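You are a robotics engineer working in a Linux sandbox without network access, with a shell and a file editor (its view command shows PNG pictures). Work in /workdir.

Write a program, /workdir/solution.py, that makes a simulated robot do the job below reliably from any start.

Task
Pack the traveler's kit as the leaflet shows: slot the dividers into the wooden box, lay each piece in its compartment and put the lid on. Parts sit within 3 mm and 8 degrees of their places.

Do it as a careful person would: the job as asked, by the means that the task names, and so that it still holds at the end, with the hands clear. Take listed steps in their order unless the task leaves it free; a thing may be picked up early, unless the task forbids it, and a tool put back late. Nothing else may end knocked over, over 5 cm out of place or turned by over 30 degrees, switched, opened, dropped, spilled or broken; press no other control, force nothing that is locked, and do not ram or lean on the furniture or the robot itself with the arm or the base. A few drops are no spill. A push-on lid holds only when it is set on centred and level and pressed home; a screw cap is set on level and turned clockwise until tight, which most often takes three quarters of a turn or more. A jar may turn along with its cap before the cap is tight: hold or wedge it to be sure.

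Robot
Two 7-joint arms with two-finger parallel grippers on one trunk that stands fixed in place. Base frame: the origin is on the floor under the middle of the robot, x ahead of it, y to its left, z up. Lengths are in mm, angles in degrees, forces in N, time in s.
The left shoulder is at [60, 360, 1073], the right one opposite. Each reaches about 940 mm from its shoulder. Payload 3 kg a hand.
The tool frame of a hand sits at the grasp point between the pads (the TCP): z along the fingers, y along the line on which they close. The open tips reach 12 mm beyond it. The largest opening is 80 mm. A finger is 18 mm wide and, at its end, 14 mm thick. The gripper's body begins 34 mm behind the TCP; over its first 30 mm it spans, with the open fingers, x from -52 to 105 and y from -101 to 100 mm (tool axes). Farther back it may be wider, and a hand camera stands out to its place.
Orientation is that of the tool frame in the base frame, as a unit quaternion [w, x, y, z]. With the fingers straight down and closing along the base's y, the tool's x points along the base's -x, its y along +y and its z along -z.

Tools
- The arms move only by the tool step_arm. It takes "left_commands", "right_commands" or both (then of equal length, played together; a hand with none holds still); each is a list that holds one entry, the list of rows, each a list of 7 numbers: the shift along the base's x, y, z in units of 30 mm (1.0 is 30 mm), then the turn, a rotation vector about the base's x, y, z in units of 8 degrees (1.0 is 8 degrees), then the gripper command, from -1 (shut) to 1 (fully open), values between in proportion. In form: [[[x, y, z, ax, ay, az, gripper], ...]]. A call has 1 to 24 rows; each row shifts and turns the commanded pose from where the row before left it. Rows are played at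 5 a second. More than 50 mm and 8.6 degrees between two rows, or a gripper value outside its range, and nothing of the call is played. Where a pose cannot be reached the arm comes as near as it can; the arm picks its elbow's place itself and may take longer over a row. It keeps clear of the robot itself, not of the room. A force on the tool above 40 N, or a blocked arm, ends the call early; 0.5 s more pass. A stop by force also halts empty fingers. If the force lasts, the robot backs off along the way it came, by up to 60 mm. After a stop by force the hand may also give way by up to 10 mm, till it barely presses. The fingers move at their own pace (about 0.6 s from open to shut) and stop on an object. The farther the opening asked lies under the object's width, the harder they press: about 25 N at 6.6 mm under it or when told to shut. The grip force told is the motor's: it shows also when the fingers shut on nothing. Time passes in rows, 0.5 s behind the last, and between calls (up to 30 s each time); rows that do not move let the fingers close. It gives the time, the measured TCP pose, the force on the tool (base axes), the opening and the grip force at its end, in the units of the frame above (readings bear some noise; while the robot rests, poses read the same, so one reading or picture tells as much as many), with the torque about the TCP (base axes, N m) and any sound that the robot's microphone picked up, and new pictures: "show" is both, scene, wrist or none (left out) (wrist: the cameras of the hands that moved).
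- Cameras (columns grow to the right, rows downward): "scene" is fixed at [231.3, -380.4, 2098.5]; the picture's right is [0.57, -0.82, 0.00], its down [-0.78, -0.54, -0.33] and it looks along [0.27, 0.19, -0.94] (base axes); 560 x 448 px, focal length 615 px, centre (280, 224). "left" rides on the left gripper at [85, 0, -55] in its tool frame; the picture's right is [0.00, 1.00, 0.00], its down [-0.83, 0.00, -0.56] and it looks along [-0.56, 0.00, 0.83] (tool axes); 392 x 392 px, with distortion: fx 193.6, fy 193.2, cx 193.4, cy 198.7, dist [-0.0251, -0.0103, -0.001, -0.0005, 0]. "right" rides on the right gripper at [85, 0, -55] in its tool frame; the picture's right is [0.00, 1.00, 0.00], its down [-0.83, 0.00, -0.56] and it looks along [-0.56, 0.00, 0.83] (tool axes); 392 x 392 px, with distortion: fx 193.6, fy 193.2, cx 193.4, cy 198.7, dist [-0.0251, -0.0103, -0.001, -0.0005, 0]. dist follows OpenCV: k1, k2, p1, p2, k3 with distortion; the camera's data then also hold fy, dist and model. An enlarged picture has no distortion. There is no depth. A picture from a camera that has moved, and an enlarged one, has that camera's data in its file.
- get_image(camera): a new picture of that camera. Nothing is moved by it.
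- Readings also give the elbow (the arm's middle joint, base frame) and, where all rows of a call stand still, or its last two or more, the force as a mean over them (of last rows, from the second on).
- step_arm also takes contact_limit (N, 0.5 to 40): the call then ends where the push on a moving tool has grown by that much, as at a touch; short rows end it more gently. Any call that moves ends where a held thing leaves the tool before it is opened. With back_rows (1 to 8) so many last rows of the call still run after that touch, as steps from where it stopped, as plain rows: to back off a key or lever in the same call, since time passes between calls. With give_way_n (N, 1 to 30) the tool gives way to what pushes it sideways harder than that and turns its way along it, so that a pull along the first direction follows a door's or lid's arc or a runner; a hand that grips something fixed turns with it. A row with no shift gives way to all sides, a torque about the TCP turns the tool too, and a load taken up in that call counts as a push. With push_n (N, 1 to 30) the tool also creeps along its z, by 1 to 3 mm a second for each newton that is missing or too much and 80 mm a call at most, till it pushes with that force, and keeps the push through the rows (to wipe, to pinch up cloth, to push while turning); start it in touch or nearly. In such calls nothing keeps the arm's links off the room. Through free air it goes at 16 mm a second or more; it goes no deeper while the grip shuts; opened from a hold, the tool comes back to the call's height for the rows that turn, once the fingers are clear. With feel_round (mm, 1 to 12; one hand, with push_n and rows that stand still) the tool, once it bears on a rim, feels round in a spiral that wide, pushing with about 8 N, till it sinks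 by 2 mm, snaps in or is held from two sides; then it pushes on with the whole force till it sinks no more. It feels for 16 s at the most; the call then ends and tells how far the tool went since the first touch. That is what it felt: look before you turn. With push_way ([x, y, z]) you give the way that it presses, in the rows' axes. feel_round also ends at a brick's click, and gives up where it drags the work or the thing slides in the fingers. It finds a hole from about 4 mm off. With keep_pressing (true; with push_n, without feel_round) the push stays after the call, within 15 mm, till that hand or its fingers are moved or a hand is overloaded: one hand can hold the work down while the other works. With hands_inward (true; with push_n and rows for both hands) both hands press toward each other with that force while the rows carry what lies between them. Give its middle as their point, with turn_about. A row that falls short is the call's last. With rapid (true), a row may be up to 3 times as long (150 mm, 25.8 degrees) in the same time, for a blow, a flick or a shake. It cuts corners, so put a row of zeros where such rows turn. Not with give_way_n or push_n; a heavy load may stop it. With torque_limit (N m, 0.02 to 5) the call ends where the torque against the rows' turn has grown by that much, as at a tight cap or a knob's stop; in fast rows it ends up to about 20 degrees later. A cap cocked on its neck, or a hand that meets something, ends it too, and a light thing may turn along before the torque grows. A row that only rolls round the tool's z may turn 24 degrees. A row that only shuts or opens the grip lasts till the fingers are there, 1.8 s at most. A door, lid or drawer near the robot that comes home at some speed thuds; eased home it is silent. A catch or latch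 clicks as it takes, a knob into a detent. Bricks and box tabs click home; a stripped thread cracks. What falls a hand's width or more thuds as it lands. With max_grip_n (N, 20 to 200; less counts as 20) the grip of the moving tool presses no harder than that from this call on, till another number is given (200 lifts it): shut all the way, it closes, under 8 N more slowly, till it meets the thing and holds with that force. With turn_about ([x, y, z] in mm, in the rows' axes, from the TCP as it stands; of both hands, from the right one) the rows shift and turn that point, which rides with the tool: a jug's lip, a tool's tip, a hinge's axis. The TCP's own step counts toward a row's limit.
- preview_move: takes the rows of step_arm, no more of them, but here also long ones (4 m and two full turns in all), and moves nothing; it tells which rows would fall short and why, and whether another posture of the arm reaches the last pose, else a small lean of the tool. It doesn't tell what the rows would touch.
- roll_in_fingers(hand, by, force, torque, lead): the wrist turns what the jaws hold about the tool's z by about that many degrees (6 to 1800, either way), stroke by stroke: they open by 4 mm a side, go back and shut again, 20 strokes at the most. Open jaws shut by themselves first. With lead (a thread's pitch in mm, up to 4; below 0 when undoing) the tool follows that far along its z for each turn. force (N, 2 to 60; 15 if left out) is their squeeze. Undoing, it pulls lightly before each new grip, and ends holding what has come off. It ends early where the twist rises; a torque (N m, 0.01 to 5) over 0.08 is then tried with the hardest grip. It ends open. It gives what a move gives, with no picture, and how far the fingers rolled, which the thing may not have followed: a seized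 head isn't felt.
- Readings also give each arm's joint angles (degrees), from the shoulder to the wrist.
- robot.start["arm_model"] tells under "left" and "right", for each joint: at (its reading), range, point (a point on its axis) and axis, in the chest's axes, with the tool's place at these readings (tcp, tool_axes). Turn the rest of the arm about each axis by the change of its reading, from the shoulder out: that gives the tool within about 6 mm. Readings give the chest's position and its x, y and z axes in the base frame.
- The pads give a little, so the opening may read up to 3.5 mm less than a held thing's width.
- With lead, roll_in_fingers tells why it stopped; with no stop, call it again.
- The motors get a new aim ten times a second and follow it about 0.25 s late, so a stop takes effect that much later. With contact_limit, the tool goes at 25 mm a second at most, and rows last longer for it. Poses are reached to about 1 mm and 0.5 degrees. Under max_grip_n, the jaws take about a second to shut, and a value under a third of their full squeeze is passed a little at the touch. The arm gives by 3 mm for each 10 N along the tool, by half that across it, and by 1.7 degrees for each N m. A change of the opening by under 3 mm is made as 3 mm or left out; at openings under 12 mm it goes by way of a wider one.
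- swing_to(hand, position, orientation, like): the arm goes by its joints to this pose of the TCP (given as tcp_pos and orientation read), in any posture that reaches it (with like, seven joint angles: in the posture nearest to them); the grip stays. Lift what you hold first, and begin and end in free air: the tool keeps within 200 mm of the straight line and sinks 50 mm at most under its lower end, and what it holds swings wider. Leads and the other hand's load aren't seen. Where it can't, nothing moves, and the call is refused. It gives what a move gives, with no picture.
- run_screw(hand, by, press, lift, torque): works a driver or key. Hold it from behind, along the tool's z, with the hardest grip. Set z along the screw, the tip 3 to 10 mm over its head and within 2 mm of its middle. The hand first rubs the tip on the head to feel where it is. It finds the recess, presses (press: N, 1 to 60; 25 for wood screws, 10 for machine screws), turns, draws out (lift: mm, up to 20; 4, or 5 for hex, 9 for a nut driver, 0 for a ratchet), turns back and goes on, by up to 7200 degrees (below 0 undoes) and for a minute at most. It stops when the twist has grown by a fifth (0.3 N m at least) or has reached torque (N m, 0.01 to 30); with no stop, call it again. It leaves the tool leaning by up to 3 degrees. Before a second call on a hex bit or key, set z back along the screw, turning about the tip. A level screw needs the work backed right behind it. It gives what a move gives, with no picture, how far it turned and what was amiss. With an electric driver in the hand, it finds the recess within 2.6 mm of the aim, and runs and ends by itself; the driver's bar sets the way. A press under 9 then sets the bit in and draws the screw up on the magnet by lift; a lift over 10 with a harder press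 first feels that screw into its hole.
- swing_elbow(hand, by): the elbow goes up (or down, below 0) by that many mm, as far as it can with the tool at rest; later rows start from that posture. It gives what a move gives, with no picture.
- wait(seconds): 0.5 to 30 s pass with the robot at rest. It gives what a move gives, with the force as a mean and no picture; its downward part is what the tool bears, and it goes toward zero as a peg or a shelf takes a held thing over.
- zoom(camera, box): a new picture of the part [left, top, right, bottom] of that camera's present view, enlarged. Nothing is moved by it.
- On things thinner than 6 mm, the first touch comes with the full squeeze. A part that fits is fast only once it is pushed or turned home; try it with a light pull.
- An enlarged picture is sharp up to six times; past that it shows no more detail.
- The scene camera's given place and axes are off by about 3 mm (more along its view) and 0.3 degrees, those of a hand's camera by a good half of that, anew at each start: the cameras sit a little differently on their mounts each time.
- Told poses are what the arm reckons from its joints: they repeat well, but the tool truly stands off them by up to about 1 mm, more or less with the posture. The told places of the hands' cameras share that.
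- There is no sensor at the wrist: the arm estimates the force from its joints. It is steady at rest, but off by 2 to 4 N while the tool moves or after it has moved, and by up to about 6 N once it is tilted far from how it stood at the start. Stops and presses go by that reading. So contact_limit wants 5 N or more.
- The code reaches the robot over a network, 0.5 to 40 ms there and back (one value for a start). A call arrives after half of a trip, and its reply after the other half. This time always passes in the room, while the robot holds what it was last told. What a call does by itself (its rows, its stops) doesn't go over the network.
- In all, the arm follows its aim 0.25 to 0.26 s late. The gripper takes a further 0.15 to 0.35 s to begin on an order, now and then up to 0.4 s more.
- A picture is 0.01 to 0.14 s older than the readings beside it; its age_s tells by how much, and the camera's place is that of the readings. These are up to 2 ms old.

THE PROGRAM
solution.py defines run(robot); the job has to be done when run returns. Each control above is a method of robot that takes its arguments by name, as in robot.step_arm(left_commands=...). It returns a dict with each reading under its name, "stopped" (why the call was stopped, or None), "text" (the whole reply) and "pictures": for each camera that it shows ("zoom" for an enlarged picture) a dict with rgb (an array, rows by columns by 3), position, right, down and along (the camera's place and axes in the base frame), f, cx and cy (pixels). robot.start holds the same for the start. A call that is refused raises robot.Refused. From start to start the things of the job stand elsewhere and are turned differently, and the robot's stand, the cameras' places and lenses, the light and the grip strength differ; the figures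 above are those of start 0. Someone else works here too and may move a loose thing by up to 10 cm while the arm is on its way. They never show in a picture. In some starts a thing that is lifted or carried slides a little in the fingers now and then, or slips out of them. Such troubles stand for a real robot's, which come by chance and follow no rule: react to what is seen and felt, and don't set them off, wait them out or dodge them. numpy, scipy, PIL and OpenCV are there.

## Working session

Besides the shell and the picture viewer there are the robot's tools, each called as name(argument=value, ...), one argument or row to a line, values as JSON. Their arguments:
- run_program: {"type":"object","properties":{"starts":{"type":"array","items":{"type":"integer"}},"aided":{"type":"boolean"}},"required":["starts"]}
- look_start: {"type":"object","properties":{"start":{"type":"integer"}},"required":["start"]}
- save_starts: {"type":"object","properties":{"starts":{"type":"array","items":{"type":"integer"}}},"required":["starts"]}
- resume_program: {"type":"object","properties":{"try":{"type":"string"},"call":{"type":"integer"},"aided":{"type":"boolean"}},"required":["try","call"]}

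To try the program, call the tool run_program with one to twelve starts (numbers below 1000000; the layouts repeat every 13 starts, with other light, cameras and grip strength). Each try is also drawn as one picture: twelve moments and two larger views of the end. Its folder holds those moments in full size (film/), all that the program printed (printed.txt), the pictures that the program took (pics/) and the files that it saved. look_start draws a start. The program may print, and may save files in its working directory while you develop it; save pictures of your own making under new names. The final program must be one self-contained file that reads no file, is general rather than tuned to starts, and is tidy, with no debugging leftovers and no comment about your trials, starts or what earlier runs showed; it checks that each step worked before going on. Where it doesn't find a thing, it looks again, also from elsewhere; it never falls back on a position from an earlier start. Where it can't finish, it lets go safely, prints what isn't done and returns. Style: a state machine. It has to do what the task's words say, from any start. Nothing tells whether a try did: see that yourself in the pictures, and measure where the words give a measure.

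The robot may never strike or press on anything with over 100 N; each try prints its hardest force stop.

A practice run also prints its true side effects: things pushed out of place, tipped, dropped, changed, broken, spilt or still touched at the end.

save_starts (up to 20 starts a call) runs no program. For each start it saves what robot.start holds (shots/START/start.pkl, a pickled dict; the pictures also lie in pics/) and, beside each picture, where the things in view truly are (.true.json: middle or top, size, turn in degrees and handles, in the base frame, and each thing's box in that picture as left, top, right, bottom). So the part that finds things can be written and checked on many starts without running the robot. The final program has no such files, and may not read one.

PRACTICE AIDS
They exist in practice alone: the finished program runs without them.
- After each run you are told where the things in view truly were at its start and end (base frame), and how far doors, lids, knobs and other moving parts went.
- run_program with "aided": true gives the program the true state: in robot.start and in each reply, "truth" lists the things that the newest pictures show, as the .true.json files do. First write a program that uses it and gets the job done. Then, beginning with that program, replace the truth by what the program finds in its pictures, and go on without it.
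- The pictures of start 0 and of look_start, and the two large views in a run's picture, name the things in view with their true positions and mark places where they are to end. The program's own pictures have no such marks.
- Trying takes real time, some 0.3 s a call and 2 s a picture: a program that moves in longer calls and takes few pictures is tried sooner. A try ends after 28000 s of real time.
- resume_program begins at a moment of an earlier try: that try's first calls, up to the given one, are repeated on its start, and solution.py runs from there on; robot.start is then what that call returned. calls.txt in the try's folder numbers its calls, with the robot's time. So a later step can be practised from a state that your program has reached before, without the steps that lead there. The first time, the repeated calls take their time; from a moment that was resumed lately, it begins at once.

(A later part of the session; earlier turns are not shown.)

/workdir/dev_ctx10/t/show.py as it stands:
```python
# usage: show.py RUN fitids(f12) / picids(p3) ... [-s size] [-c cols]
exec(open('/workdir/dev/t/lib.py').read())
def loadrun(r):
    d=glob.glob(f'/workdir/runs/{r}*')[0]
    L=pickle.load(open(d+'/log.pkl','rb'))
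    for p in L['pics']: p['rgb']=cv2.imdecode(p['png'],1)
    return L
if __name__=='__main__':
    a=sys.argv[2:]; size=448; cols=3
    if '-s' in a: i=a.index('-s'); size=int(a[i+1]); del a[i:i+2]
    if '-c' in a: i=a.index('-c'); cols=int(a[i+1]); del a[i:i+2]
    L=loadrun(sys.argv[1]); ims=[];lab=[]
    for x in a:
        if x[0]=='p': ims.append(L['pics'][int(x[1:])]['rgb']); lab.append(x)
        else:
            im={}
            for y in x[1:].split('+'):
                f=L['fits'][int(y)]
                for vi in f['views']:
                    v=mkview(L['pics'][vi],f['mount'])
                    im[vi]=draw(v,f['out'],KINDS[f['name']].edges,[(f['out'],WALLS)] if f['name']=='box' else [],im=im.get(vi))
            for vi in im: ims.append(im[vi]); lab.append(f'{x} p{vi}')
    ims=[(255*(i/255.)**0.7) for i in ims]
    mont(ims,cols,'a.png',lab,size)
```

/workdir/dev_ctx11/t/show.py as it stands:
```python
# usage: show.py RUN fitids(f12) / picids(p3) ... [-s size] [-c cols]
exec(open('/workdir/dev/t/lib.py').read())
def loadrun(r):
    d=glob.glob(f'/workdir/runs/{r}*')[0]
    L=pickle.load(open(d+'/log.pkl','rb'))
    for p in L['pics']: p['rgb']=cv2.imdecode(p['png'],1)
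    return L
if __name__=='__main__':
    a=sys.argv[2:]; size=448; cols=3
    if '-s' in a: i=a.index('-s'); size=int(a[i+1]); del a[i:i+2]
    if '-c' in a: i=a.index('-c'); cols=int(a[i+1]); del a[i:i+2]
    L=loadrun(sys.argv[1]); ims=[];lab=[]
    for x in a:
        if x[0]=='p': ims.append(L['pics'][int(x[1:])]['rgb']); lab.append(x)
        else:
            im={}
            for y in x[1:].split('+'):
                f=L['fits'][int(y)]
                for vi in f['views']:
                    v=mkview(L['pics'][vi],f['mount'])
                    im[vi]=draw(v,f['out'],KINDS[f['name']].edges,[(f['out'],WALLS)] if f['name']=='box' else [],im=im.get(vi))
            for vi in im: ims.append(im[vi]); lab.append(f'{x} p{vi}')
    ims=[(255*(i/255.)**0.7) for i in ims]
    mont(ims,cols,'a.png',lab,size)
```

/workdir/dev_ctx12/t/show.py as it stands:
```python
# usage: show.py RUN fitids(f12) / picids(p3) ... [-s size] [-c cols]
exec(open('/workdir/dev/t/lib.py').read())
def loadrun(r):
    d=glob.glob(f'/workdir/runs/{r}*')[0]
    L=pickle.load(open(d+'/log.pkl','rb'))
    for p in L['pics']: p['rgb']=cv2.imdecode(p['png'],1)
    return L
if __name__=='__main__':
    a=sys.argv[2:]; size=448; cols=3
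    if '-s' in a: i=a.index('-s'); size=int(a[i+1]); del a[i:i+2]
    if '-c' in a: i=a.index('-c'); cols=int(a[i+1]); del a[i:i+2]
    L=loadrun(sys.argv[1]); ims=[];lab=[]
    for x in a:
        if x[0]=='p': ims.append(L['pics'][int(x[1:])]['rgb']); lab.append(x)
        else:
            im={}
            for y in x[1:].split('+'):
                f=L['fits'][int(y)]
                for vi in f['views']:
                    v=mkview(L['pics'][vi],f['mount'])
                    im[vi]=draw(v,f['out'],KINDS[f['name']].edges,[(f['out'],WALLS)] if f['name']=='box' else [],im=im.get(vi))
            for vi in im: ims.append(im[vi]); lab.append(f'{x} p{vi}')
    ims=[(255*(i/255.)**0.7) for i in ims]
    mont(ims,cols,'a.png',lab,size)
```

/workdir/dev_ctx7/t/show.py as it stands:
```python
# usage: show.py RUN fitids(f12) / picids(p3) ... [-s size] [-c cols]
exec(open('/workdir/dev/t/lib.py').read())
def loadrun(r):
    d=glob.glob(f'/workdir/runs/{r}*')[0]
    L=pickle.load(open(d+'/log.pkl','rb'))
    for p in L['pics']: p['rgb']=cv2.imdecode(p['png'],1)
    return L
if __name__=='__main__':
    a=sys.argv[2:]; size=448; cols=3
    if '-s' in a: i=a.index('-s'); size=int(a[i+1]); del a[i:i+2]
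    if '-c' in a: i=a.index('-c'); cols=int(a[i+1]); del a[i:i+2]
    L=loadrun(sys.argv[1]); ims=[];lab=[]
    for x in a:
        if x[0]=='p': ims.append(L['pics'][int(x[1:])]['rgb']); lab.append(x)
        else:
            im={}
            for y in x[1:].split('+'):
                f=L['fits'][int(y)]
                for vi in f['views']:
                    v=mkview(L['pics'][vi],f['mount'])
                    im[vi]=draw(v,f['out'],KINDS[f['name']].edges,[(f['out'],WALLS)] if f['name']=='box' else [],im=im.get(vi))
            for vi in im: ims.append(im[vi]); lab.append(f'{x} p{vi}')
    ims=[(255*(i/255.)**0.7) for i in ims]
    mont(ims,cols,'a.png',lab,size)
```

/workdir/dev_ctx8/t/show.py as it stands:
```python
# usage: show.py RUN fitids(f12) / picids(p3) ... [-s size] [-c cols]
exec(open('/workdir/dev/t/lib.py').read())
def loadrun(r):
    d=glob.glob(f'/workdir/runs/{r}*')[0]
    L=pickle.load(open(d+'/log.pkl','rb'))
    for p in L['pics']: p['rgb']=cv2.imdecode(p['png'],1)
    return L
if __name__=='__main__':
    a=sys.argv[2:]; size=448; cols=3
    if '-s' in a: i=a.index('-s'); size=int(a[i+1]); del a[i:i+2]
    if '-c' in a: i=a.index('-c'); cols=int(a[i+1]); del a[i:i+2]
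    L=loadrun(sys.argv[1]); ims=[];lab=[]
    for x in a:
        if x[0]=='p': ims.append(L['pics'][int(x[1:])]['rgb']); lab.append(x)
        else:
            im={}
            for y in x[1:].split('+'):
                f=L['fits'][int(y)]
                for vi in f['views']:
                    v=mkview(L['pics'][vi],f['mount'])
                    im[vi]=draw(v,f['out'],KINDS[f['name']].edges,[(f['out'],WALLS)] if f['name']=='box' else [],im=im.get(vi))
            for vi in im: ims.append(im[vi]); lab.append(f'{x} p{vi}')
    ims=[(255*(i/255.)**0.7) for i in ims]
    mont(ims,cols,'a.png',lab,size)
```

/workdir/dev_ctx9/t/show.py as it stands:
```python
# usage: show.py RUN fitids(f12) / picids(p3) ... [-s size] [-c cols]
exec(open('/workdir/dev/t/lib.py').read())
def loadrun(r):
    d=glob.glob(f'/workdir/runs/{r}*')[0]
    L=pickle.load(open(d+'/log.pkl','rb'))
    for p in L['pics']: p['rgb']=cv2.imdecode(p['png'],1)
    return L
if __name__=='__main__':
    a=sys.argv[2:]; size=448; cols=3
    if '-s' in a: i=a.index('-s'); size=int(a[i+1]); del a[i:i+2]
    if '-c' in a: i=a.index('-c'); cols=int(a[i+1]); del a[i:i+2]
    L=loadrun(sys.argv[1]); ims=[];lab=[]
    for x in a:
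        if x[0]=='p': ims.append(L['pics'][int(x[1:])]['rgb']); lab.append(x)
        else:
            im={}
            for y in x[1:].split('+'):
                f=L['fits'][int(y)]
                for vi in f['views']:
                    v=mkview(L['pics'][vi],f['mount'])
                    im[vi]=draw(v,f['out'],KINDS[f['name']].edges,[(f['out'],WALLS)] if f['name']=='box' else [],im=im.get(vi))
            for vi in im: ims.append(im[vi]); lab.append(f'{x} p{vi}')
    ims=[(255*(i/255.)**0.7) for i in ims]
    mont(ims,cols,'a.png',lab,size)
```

```bash
cd /workdir && head -c 29000 dev/p2.py
```

```text
# ----------------------------------------------------------------------------------- seeing

CAMERA_PLACE = np.array([85.0, 0.0, -55.0])
CAMERA_AXES = np.array([[0, 1, 0], [-0.8264, 0, -0.5632], [-0.5632, 0, 0.8264]])
GAMMA = 1.5
HUES = {  # hue, its tolerance, least and greatest saturation, in log colour ratios
    "red": (-5, 13, 0.58, 9), "pink": (24, 24, 0.2, 0.72), "wood": (-50, 26, 0.17, 9),
    "yellow": (-74, 17, 0.2, 9), "green": (-148, 20, 0.13, 9), "teal": (180, 17, 0.3, 9),
    "blue": (122, 28, 0.16, 9),
}


def soft_step(value, width):
    return np.clip(0.5 + value / (2 * width), 0, 1)


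def hand_blocks(opening):
    """The gripper's body and fingers as blocks (x, y, length, width, bottom, top) in the tool frame."""
    layers = ((-0.3, 15.5, -5, 13), (1, 25, -18, -5), (7, 35, -36, -18))
    fingers = [block(21, outer - inner, high, 0, side * (opening + inner + outer) / 2, low)
               for side in (-1, 1) for inner, outer, low, high in layers]
    return [block(68, 220, -34, bottom=-76), *fingers]


def blocked(eye, points, pose, blocks):
    """Which of the points the blocks at this pose hide from the eye."""
    back = inverse(pose)
    eye, rays = apply(back, eye), apply(back, points) - apply(back, eye)
    rays = np.where(np.abs(rays) < 1e-6, 1e-6, rays)
    hidden = np.zeros(len(points), bool)
    for x, y, length, width, bottom, top in blocks:
        first = (np.array([x - length / 2, y - width / 2, bottom]) - eye) / rays
        second = (np.array([x + length / 2, y + width / 2, top]) - eye) / rays
        enter, leave = np.minimum(first, second).max(1), np.maximum(first, second).min(1)
        hidden |= (enter + 0.003 < leave) & (enter < 0.993) & (leave > 0)
    return hidden


def in_sight(tool, points, screens):
    """Which points the camera would see, past the (pose, blocks) screens, with the hand at this pose."""
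    local = (apply(inverse(tool), points) - CAMERA_PLACE) @ CAMERA_AXES.T
    seen = (np.abs(local[:, :2]) < 0.9 * local[:, 2:]).all(1)
    for pose, blocks in [(tool, hand_blocks(20)), *screens]:
        seen &= ~blocked(apply(tool, CAMERA_PLACE), points, pose, blocks)
    return seen


class View:
    """An enlarged picture of a hand camera, with the state of that hand."""

    def __init__(self, picture, tool, opening, mount, cast):
        self.tool, self.mount, self.cast = tool, mount, cast
        self.screens = [(tool, hand_blocks(opening))]
        self.told = frame(apply(tool, CAMERA_PLACE))  # from the tool's reading, so that camera and fingers agree
        self.told[:3, :3] = np.transpose([picture[axis] for axis in ("right", "down", "along")])
        self.focal, self.centre = picture["f"], np.array([picture["cx"], picture["cy"]]) - 0.5
        light = np.log(cv2.GaussianBlur(picture["rgb"].astype(np.float32), (0, 0), 0.7) + 12)
        self.tones = np.dstack([light.mean(2), light[..., 0] - light[..., 1], light[..., 2] - light[..., 1]])
        self.size = np.array(self.tones.shape[1::-1])

    def camera(self, mount=None):
        """The camera's pose, corrected by how it truly sits on its mount."""
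        seat = self.tool @ frame(CAMERA_PLACE)
        return seat @ (self.mount if mount is None else mount) @ inverse(seat) @ self.told

    def project(self, points, mount=None):
        local = apply(inverse(self.camera(mount)), points)
        return self.focal * local[:, :2] / np.maximum(local[:, 2:], 1e-3) + self.centre

    def shows(self, points, screens=()):
        """Which points lie in the picture, clear of the hand and of the (pose, blocks) screens."""
        pixels = self.project(points)
        seen = ((pixels > 3) & (pixels < self.size - 4)).all(1)
        for pose, blocks in [*self.screens, *screens]:
            seen[seen] = ~blocked(self.camera()[:3, 3], points[seen], pose, blocks)
        return seen

    def sample(self, pixels, image=None):
        image = self.tones if image is None else image
        count = pixels.size // 2
        rows = np.resize(np.clip(pixels, -9, 9999).astype(np.float32), (count // 1000 + 1, 1000, 2))
        values = cv2.remap(image, rows, None, cv2.INTER_LINEAR, borderMode=cv2.BORDER_REPLICATE)
        return values.reshape(-1, *image.shape[2:])[:count].reshape(pixels.shape[:-1] + image.shape[2:])

    def colour(self, name, tones):
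        """For each of these tones, how much it is of that colour, from 0 to 1."""
        chroma = tones[..., 1:] - self.cast
        saturation = np.linalg.norm(chroma, axis=-1)
        if name in HUES:
            hue, tolerance, least, most = HUES[name]
            off = np.abs(wrap(np.degrees(np.arctan2(chroma[..., 1], chroma[..., 0])) - hue))
            return soft_step(tolerance - off, 5) * soft_step(np.minimum(saturation - least, most - saturation), 0.06)
        grey = np.median(tones[saturation <= max(0.12, saturation.min()), 0])
        return soft_step(0.2 - saturation, 0.05) * soft_step(tones[..., 0] - grey - 0.25, 0.1)


def table_cast(views):
    """The colour ratios of the bare grey table, which show the camera's cast."""
    points = grid(span(580, 880, 8), span(-480, 220, 8), [TABLE])
    chroma = np.vstack([view.sample(view.project(points[view.shows(points)]))[:, 1:] for view in views])
    cast = np.median(chroma, axis=0)
    for radius in (0.3, 0.15, 0.1, 0.1):
        cast = np.median(chroma[np.linalg.norm(chroma - cast, axis=1) < radius], axis=0)
    return cast


def edge_profiles(view, pixels, normals, reach, golden):
    """How sharply the picture changes along each normal, and its brightness, at every half pixel within reach."""
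    steps = np.arange(-reach - 1, reach + 1.1, 0.5)
    across = pixels[:, None] + steps[:, None] * normals[:, None]
    along = normals[:, None, ::-1] * [1, -1]
    tones = sum(view.sample(across + side * along) for side in (-1.5, 0, 1.5)) / 3
    change = (tones[:, 4:] - tones[:, :-4]) * np.float32([1.0, 1.3, 1.3])
    change = np.maximum(-1.5 * change[..., 2], 0) if golden else np.linalg.norm(change, axis=-1)
    return np.stack([np.maximum(change - 0.8 * cv2.blur(change, (21, 1)), 0), tones[:, 2:-2, 0], change], -1)


def facing(edges, eye):
    sight = unit(eye - edges[:, :3])
    return np.maximum((edges[:, 6:9] * sight).sum(1), (edges[:, 9:] * sight).sum(1)) > 0.06


def edge_evidence(views, edges, place, values, screens, radius, golden):
    """Edge profiles at the model's visible edge points, and how each value shifts these points."""
    profiles, slopes = [], []
    for view in views:
        pose, mount = place(view, values)
        points = apply(pose, edges[:, :3])
        keep = facing(edges, apply(inverse(pose), view.camera()[:3, 3])) & view.shows(points, screens(pose))
        if not keep.any():
            continue
        pixels = view.project(points[keep], mount)
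        tangents = view.project(apply(pose, edges[keep, :3] + 0.1 * edges[keep, 3:6]), mount) - pixels
        normals = unit(tangents)[:, ::-1] * [1, -1]
        columns = []
        for nudge in np.eye(len(values)) * 0.01:
            pose, mount = place(view, values + nudge)
            columns.append(((view.project(apply(pose, edges[keep, :3]), mount) - pixels) * normals).sum(1) / 0.01)
        slopes.append(np.column_stack(columns))
        profiles.append(edge_profiles(view, pixels, normals, radius, golden))
    if not slopes:
        return np.zeros(0), np.zeros(0)
    return np.vstack(profiles), np.vstack(slopes)


def best_shift(profiles, slopes, ranges):
    """The change of the values, within their ranges, that lays most model points on edges."""
    random = np.random.default_rng(0)
    strength = profiles / (profiles + 0.06)
    count, middle = len(profiles), profiles.shape[1] // 2
    scale = np.minimum(np.sqrt((slopes ** 2).mean(0)) * ranges, middle / 2)
    trials = random.uniform(-1, 1, (2500, len(ranges)))
    trials[0] = 0
    for blur in np.geomspace(max(scale.max() / 10, 1.0), 0.6, 5):
        smooth = cv2.GaussianBlur(strength, (0, 1), 2 * blur)
        index = np.rint(2 * (trials * ranges) @ slopes.T).astype(int) + middle
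        scores = smooth[np.arange(count), np.clip(index, 0, 2 * middle)].mean(1)
        best = trials[np.argsort(-scores)[:60]]
        spread = random.normal(size=(1200, len(ranges))) * np.minimum(blur / np.maximum(scale, 1e-6), 0.4)
        trials = np.clip(np.vstack([best, np.tile(best, (20, 1)) + spread]), -1, 1)
    return best[0] * ranges


def align(views, edges, place, ranges, screens=lambda pose: (), golden=False):
    """Finds the values for which place(view, values) -> (pose, mount) lays the edges on the pictures.

    Returns them with the share of the visible edge points that the pictures bear out.
    """
    ranges = np.asarray(ranges, float)
    values = np.zeros(len(ranges))
    for radius, share in ((60, 1.0), (24, 0.25)):
        profiles, slopes = edge_evidence(views, edges, place, values, screens, radius, golden)
        if len(slopes) < 10:
            return values, 0.0
        values += best_shift(profiles[..., 0], slopes, share * ranges)
    for radius in (3, 2, 2):
        profiles, slopes = edge_evidence(views, edges, place, values, screens, radius, golden)
        if len(slopes) < 10:
            return values, 0.0
        sharpness, light, change = profiles.transpose(2, 0, 1)
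        strength = sharpness.max(1) / (sharpness.max(1) + 0.06)
        change = change * np.exp(GAMMA * (light - light[:, :1]))  # in log tones an edge shifts to its dark side
        peaks = np.maximum(change - 0.7 * change.max(1, keepdims=True), 0) + 1e-9
        offsets = peaks @ np.linspace(-radius, radius, peaks.shape[1]) / peaks.sum(1)
        change = np.zeros(len(values))
        for _ in range(4):
            weights = strength ** 2 / (1 + ((offsets - slopes @ change) / 0.6) ** 2)
            stiffness = 4 / ranges ** 2
            change = np.linalg.solve(slopes.T @ (slopes * weights[:, None]) + np.diag(stiffness),
                                     slopes.T @ (weights * offsets) - stiffness * values)
        values += change
    scale = views[0].focal / np.linalg.norm((views[0].camera() - place(views[0], values)[0])[:3, 3])
    borne = (np.abs(offsets - slopes @ change) < np.clip(0.55 * scale, 1, 1.5)) & (strength > 0.33)
    stakes = slopes[:, :2] ** 2
    return values, float(min(borne.mean(), 2 * (borne @ stakes / stakes.sum(0)).min()))


CELL = 2.0
CORNER = np.array([480.0, -720.0])
SHAPE = (280, 560)


def cell_points(z):
    return at_height(grid(np.arange(SHAPE[0]), np.arange(SHAPE[1])) * CELL + CORNER, z)


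def cells_of(points):
    """The index of the cells in which the points lie."""
    cells = np.rint((points[..., :2] - CORNER) / CELL).astype(int).clip(0, np.array(SHAPE) - 1)
    return cells[..., 0], cells[..., 1]


def paint(raster, outline, value, corner=CORNER, cell=CELL):
    corners = np.rint((outline[:, :2] - corner)[:, ::-1] / cell * 16).astype(np.int32)
    return cv2.fillPoly(raster, [corners], float(value), shift=4)


def footprint(name, pose, margin=0.0):
    return apply(pose, at_height(KINDS[name].outline(margin), 0))[:, :2]


def corners_of(name, pose):
    outline = KINDS[name].outline()
    return apply(pose, np.vstack([at_height(outline, 0), at_height(outline, KINDS[name].size[2])]))


def colour_map(views, colour, z):
    """How much of that colour the pictures show in each cell of the level plane at z."""
    points = cell_points(z)
    total, count = np.zeros((2, len(points)), np.float32)
    for view in views:
        seen = view.shows(points)
        total[seen] += view.sample(view.project(points[seen]), view.colour(colour, view.tones))
        count += seen
    return (total / np.maximum(count, 1)).reshape(SHAPE)


def search(views, kind, allowed, base=TABLE):
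    """The level pose, with its middle in an allowed cell, at which the patches match best, and the match."""
    maps = {colour: colour_map(views, colour, base + kind.face) for colour in {p[1] for p in kind.patches}}
    half = int(max(np.linalg.norm(p[0], axis=1).max() for p in kind.patches) / CELL) + 2
    best = (-np.inf, None)
    for yaw in np.arange(0, kind.turn, 3 if kind.size[0] > 100 else 7.5) if kind.turn else [0.0]:
        match = 0
        for colour, plane in maps.items():
            weights = np.zeros((2 * half + 1,) * 2, np.float32)
            for outline, _, weight in [p for p in kind.patches if p[1] == colour]:
                paint(weights, apply(frame(yaw=yaw), at_height(outline, 0)), weight, -half * CELL)
            for weight in set(np.unique(weights)) - {0}:
                weights[weights == weight] /= (weights == weight).sum()
            match = match + cv2.filter2D(plane, -1, weights, borderType=cv2.BORDER_CONSTANT)
        match = np.where(allowed, match, -9)
        cell = np.unravel_index(match.argmax(), SHAPE)
        if match[cell] > best[0]:
            best = float(match[cell]), frame((*(CORNER + CELL * np.array(cell)), base), yaw)
    return best[1], best[0]


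def likely_spots(views, name, untried):
    """The few poses, each with its match, at which the colours suggest that thing; they are struck off the cells."""
    for _ in range(3):
        pose, match = search(views, KINDS[name], untried > 0)
        if match < 0.3:
            return
        yield pose, match
        paint(untried, footprint(name, pose, 10), 0)


def border(plane, starts, yaws, sideways):
    """The line through one of the starts past which the plane's value rises most.

    It is given as a pose whose x points across the line, at one of the yaws.
    """
    best = (-np.inf, None)
    for yaw in yaws:
        offsets = apply(frame(yaw=yaw), grid([-10, -6, -2, 2, 6, 10], sideways, [0]))[:, :2]
        values = plane[cells_of(starts[:, None] + offsets)].reshape(len(starts), 2, -1).mean(2)
        rise = values[:, 1] - values[:, 0]
        if rise.max() > best[0]:
            best = float(rise.max()), frame((*starts[rise.argmax()], TABLE), yaw)
    return best[1]


def box_model(fittings):
    """The edges and blocks of the box with these dividers in it."""
    edges, blocks = [KINDS["box"].edges], list(WALLS)
    for name in fittings:
        place, length = PLACES[name], KINDS[name].size[0]
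        top = rim(oblong(length, 3), 22, 4).reshape(-1, 4, 3) @ place[:3, :3].T
        edges.append(top.reshape(-1, 12) + np.pad(place[:3, 3], (0, 9)))
        blocks.append(block(*np.abs(place[:2, :2] @ (length, 3)), FLOOR + 22, *place[:2, 3]))
    return np.vstack(edges), blocks


def fit(views, name, pose, shift=4.0, turn=4.0, rise=0.0, lean=0.0, screens=(), fittings=()):
    """The pose near the given one that fits the pictures best, and how well it does.

    shift and lean may be pairs: along and across the thing, and lengthwise and sideways.
    """
    edges, own = box_model(fittings) if name == "box" else (KINDS[name].edges, [])
    ranges = np.array([*np.broadcast_to(shift, 2), rise, turn, *np.broadcast_to(lean, 2)], float)
    middle = upper_face(pose) if lies_flat(pose) else frame((0, 0, KINDS[name].face))

    def place(_, values):
        change = np.zeros(6)
        change[ranges > 0] = values
        return pose @ middle @ frame(change[:3], *change[3:]) @ inverse(middle), None

    values, quality = align(views, edges, place, ranges[ranges > 0], lambda at: [(at, own), *screens],
                            KINDS[name].golden)
    return place(None, values)[0], quality


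def exposed(views, name, pose, screens):
    """How far a fit at that pose can be trusted: less and less as more of the thing would be out of sight."""
    edges = KINDS[name].edges
    top = apply(pose, edges[edges[:, 11] > 0, :3])
    return min(1.0, np.mean([view.shows(top, screens).mean() for view in views]) / 0.9) ** 2


def traces(view, name, pose):
    """Where a thing's edges show in the picture, and which way they run there."""
    edges = KINDS[name].edges
    edges = edges[facing(edges, apply(inverse(pose), view.camera()[:3, 3]))]
    pixels = view.project(apply(pose, edges[:, :3]))
    return pixels, unit(view.project(apply(pose, edges[:, :3] + edges[:, 3:6])) - pixels)


def accounted_for(views, name, pose, others):
    """The share of a thing's edges that, at this pose, would only be those of the other things."""
    shares = []
    for view in views:
        pixels, ways = traces(view, name, pose)
        known, known_ways = map(np.vstack, zip(*(traces(view, *other) for other in others.items())))
        off = pixels[:, None] - known
        along, across = (np.abs((off * way).sum(-1)) for way in (known_ways, known_ways[:, ::-1] * [1, -1]))
        shares.append(((along < 5) & (across < 2) & (np.abs(ways @ known_ways.T) > 0.97)).any(1).mean())
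    return np.mean(shares)


def wooden(views, name, pose, screens):
    """From 0 to 1, how well the colours bear out a divider at this pose; a face seen edge-on tells nothing."""
    points = apply(pose, grid(np.linspace(-0.47, 0.47, 30) * KINDS[name].size[0], [0], span(3, 19, 4)))
    wood = face = 0.3 * len(points)
    for view in views if name in DIVIDERS else ():
        weights = np.abs(unit(points - view.camera()[:3, 3]) @ pose[:3, 1]) * view.shows(points, screens)
        wood += weights @ view.colour("wood", view.sample(view.project(points)))
        face += weights.sum()
    return min(wood / face / 0.8, 1.0)


def best_of(fits, views, name, screens):
    """The best of these (pose, quality) fits, with the quality that is left once hidden parts are allowed for."""
    fits = [(pose, quality * exposed(views, name, pose, screens)) for pose, quality in fits]
    return max(fits, key=lambda found: found[1])


def fit_held(views, name, tool, held):
    """Like fit for a thing in the jaws, where it can only slide and pivot between the pads. Poses are the tool's."""
    ranges = [6, 6, 6, 1.2, 4 if name == "lid" else 0.5]

    def place(_, values):
        return tool @ frame((values[0], values[3], values[1]), 0, values[2]) @ held @ frame(yaw=values[4]), None

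    values, quality = align(views, KINDS[name].edges, place, ranges, golden=KINDS[name].golden)
    return inverse(tool) @ place(None, values)[0], quality


def balance(heights, along):
    """The height of the middle, and the slope, at which a beam comes to rest on the ground heights along it."""
    slopes = span(-0.4, 0.4, 0.02)
    middles = np.array([(heights - slope * along).max(-1) for slope in slopes])
    return middles.min(0), slopes[middles.argmin(0)]


def come_to_rest(length, pose, ground):
    """How a long thing lies if it is let down from this pose onto the ground, given as a height for each cell."""
    pose, along = laid_on(0, pose), span(-length / 2, length / 2, 2)
    height, slope = balance(ground[cells_of(apply(pose, grid(along, [0], [0])))], along)
    return shifted(pose, height * UP) @ frame(pitch=-np.degrees(np.arctan(slope)))


def flat_spots(views, length, start, ground):
    """The likeliest poses of a flat divider near the start: two long edges with an even band between."""
    def strength(first, second):
        change = np.linalg.norm(first - second, axis=-1)
        return (change / (change + 0.1)).mean(-1)

    steps, along = grid(span(-60, 60, 12), span(-90, 90, 2), span(-50, 50, 2)), np.linspace(-0.47, 0.47, 16) * length
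    middles, yaws = apply(start, at_height(steps[:, :2], 0)), yaw_of(start) + steps[:, 2]
    lines = middles[:, None] + along[:, None] * heading(yaws)[:, None]
    heights, slopes = balance(cv2.dilate(ground, np.ones((5, 5)))[cells_of(lines)], along)
    lines[..., 2] = heights[:, None] + 3 + slopes[:, None] * along
    for view in views:
        sides = [lines + side * heading(yaws + 90)[:, None] for side in (-13, -8.5, 8.5, 13)]
        tones = [view.sample(view.project(side.reshape(-1, 3))).reshape(lines.shape) for side in sides]
        merit = np.minimum(strength(*tones[:2]), strength(*tones[2:])) - strength(*tones[1:3])
        for _ in range(5):
            best = merit.argmax()
            merit[(np.abs(steps - steps[best]) < (20, 9, 7)).all(1)] = -1
            face = frame(lines[best].mean(0), yaws[best], -np.degrees(np.arctan(slopes[best])))
            yield face @ inverse(upper_face(frame(roll=90)))


def fit_flat(views, name, pose, screens):
    """Like fit for a flat divider and a rough guess; its notches tell which way round it lies."""
    def notched(pose):
        lines = [apply(pose, grid(span(x - 5, x + 5, 0.4), [upper_face(pose)[1, 3]], [z])) for x, z in NOTCHES[name]]
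        return sum(np.ptp(view.sample(view.project(line))[:, 0]) for view in views for line in lines)

    for ranges in ((16, 6), 4, 8, (6, 25)), (4, 2, 3, (2, 10)):
        pose, quality = fit(views, name, pose, *ranges, screens)
    turns = [frame((0, 0, 11), yaw, pitch) @ frame((0, 0, -11)) for yaw, pitch in grid((0, 180), (0, 180))]
    return max((pose @ turn for turn in turns), key=notched), quality


def rummage(views, name, start, ground, screens):
    """The poses, each with its fit, at which a thing that fell from the start pose onto the ground may lie."""
    kind, tries = KINDS[name], []
    if name in DIVIDERS or name == "key":
        for x, y in grid((-16, 0, 16), (-32, -16, 0, 16, 32)):
            for length in (kind.size[0], 20):  # its ends may have caught on something or not
                guess = come_to_rest(length, start @ frame((x, y, 0)), ground)
                tries += [fit(views, name, guess @ frame(yaw=yaw), 9, 10, 4, (4, 0), screens)
                          for yaw in np.arange(0, kind.turn, 180)]
    if name in DIVIDERS:
        leaning = [pose @ frame((0, 0, 22), roll=roll) @ frame((0, 0, -22))
                   for pose, _ in sorted(tries, key=lambda found: -found[1])[:5] for roll in (-50, 50)]
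        guesses = [*flat_spots(views, kind.size[0], start, ground), *leaning]
        return tries + [fit_flat(views, name, guess, screens) for guess in guesses]
    near = paint(np.zeros(SHAPE, np.uint8), disc(220, *start[:2, 3]), 1) > 0
    support = cv2.dilate(ground, np.ones((15, 15)))
    for base in TABLE + np.array([0, 10, 22, 38]):
        guess = search(views, kind, near & (ground < base + 7) & (support > base - 9), base)[0]
        lean = 12, 0 if name == "key" else 12
        tries.append(fit(views, name, guess, 7, 8 if kind.turn else 0, 7, lean, screens))
    return tries


def end_sign(views, name, pose, screens=()):
    """Above 0 if the pictures show the thing lying this way round, below 0 if the other way, else 0."""
    def evidence(at):
        if name == "stamp box":  # the stamp at +x is the bluer one
            lines = [grid(span(5, 16, 1), span(-9, 9, 1), [16])]
            measure = lambda tones: tones[:, 2].mean() + 0.5 * tones[:, 1].mean()
        else:
            lines = KINDS[name].marks
            measure = lambda tones: np.abs(tones[4:] - 2 * tones[2:-2] + tones[:-4]).mean()
        values = [measure(view.sample(view.project(apply(at, line)))) for view in views for line in lines
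                  if view.shows(apply(at, line), screens).all()]
        return np.mean(values) if values else np.nan
    return float(np.nan_to_num(evidence(pose) - evidence(pose @ frame(yaw=180))))


def seal_turn(view, pose):
    """By how much a tin's seal is turned from this pose, told by the lobes of its wax."""
    rays = heading(np.arange(360))[:, None] * np.arange(18.8, 14, -0.1)[:, None] + (0, 0, 13.7)
    tones = view.sample(view.project(apply(pose, rays.reshape(-1, 3)))).reshape(360, -1, 3)
    saturation = np.linalg.norm(tones[..., 1:] - view.cast, axis=-1)
    wax = np.maximum.accumulate(saturation > np.percentile(saturation, [15, 85]).mean(), axis=1)
    likeness = np.fft.rfft(wax.sum(1)) * np.fft.rfft(SEAL).conj()
    likeness[:3] = 0  # size, centring and slant say nothing about the turn
    return float(np.fft.irfft(likeness).argmax())


def seal_relief(view, pose, radius):
    """The lines pressed into a tin's seal, as seen from straight above and nearly free of the lighting."""
    steps = span(-radius, radius, 0.2)
    tones = view.sample(view.project(apply(pose, grid(steps, steps, [15])))).reshape(len(steps), -1, 3)
    slope = np.sqrt((cv2.Sobel(tones, -1, 1, 0) ** 2 + cv2.Sobel(tones, -1, 0, 1) ** 2).sum(-1))
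    slope /= slope + cv2.GaussianBlur(slope, (0, 0), 4) + 1e-6
    return cv2.GaussianBlur(slope, (0, 0), 1) - cv2.GaussianBlur(slope, (0, 0), 3)


def seal_moved(first, second, held):
    """Whether a tin, held at that pose in the tool frame, has turned or slid between two views."""
    now, turns = seal_relief(second, second.tool @ held, 15), np.arange(-12, 13)
    before = [seal_relief(first, first.tool @ held @ frame(yaw=turn), 9) for turn in turns]
    matches = np.array([cv2.matchTemplate(now, relief, cv2.TM_CCOEFF_NORMED) for relief in before])
    turn, *cell = np.unravel_index(matches.argmax(), matches.shape)
    return abs(turns[turn]) > 3 or np.linalg.norm(np.subtract(cell, matches.shape[1] // 2)) * 0.2 > 2


def identify(views, name, pose, shift, screens=()):
    """Like fit, but also finds which way round the thing lies."""
    if "tin" in name:
        for _ in range(2):
            pose, _ = fit(views, name, pose, shift, 0, screens=screens)
            pose = pose @ frame(yaw=seal_turn(views[0], pose))
        return fit(views, name, pose, 2, 0, screens=screens)
    if name == "key":
        tries = [fit(views, name, pose @ frame(yaw=yaw), shift, 8, screens=screens) for yaw in (0, 180)]
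        return fit(views, name, best_of(tries, views, name, screens)[0], 3, 2, screens=screens)
    pose, quality = fit(views, name, pose, shift, 8 if KINDS[name].turn else 0, screens=screens)
    return pose @ frame(yaw=180 * (end_sign(views, name, pose, screens) < 0)), quality


def calibrate(views, name, pose):
    """From pictures of one thing with the hand turned differently: its pose and how the camera truly sits."""
    def place(_, values):
        return pose @ frame((*values[:2], 0), values[2]), frame(values[3:6], *values[6:])

    own = WALLS if name == "box" else []
    values, quality = align(views, KINDS[name].edges, place, [5, 5, 2, 7, 7, 7, 0.5, 0.5, 0.5], lambda at: [(at, own)])
    return *place(None, values), quality
```

```bash
cd /workdir && python3 dev/t/show.py 053_start193 f54 f55 f56 f60 f63 f64 -s 420 -c 3
```

```text
(no output)
```

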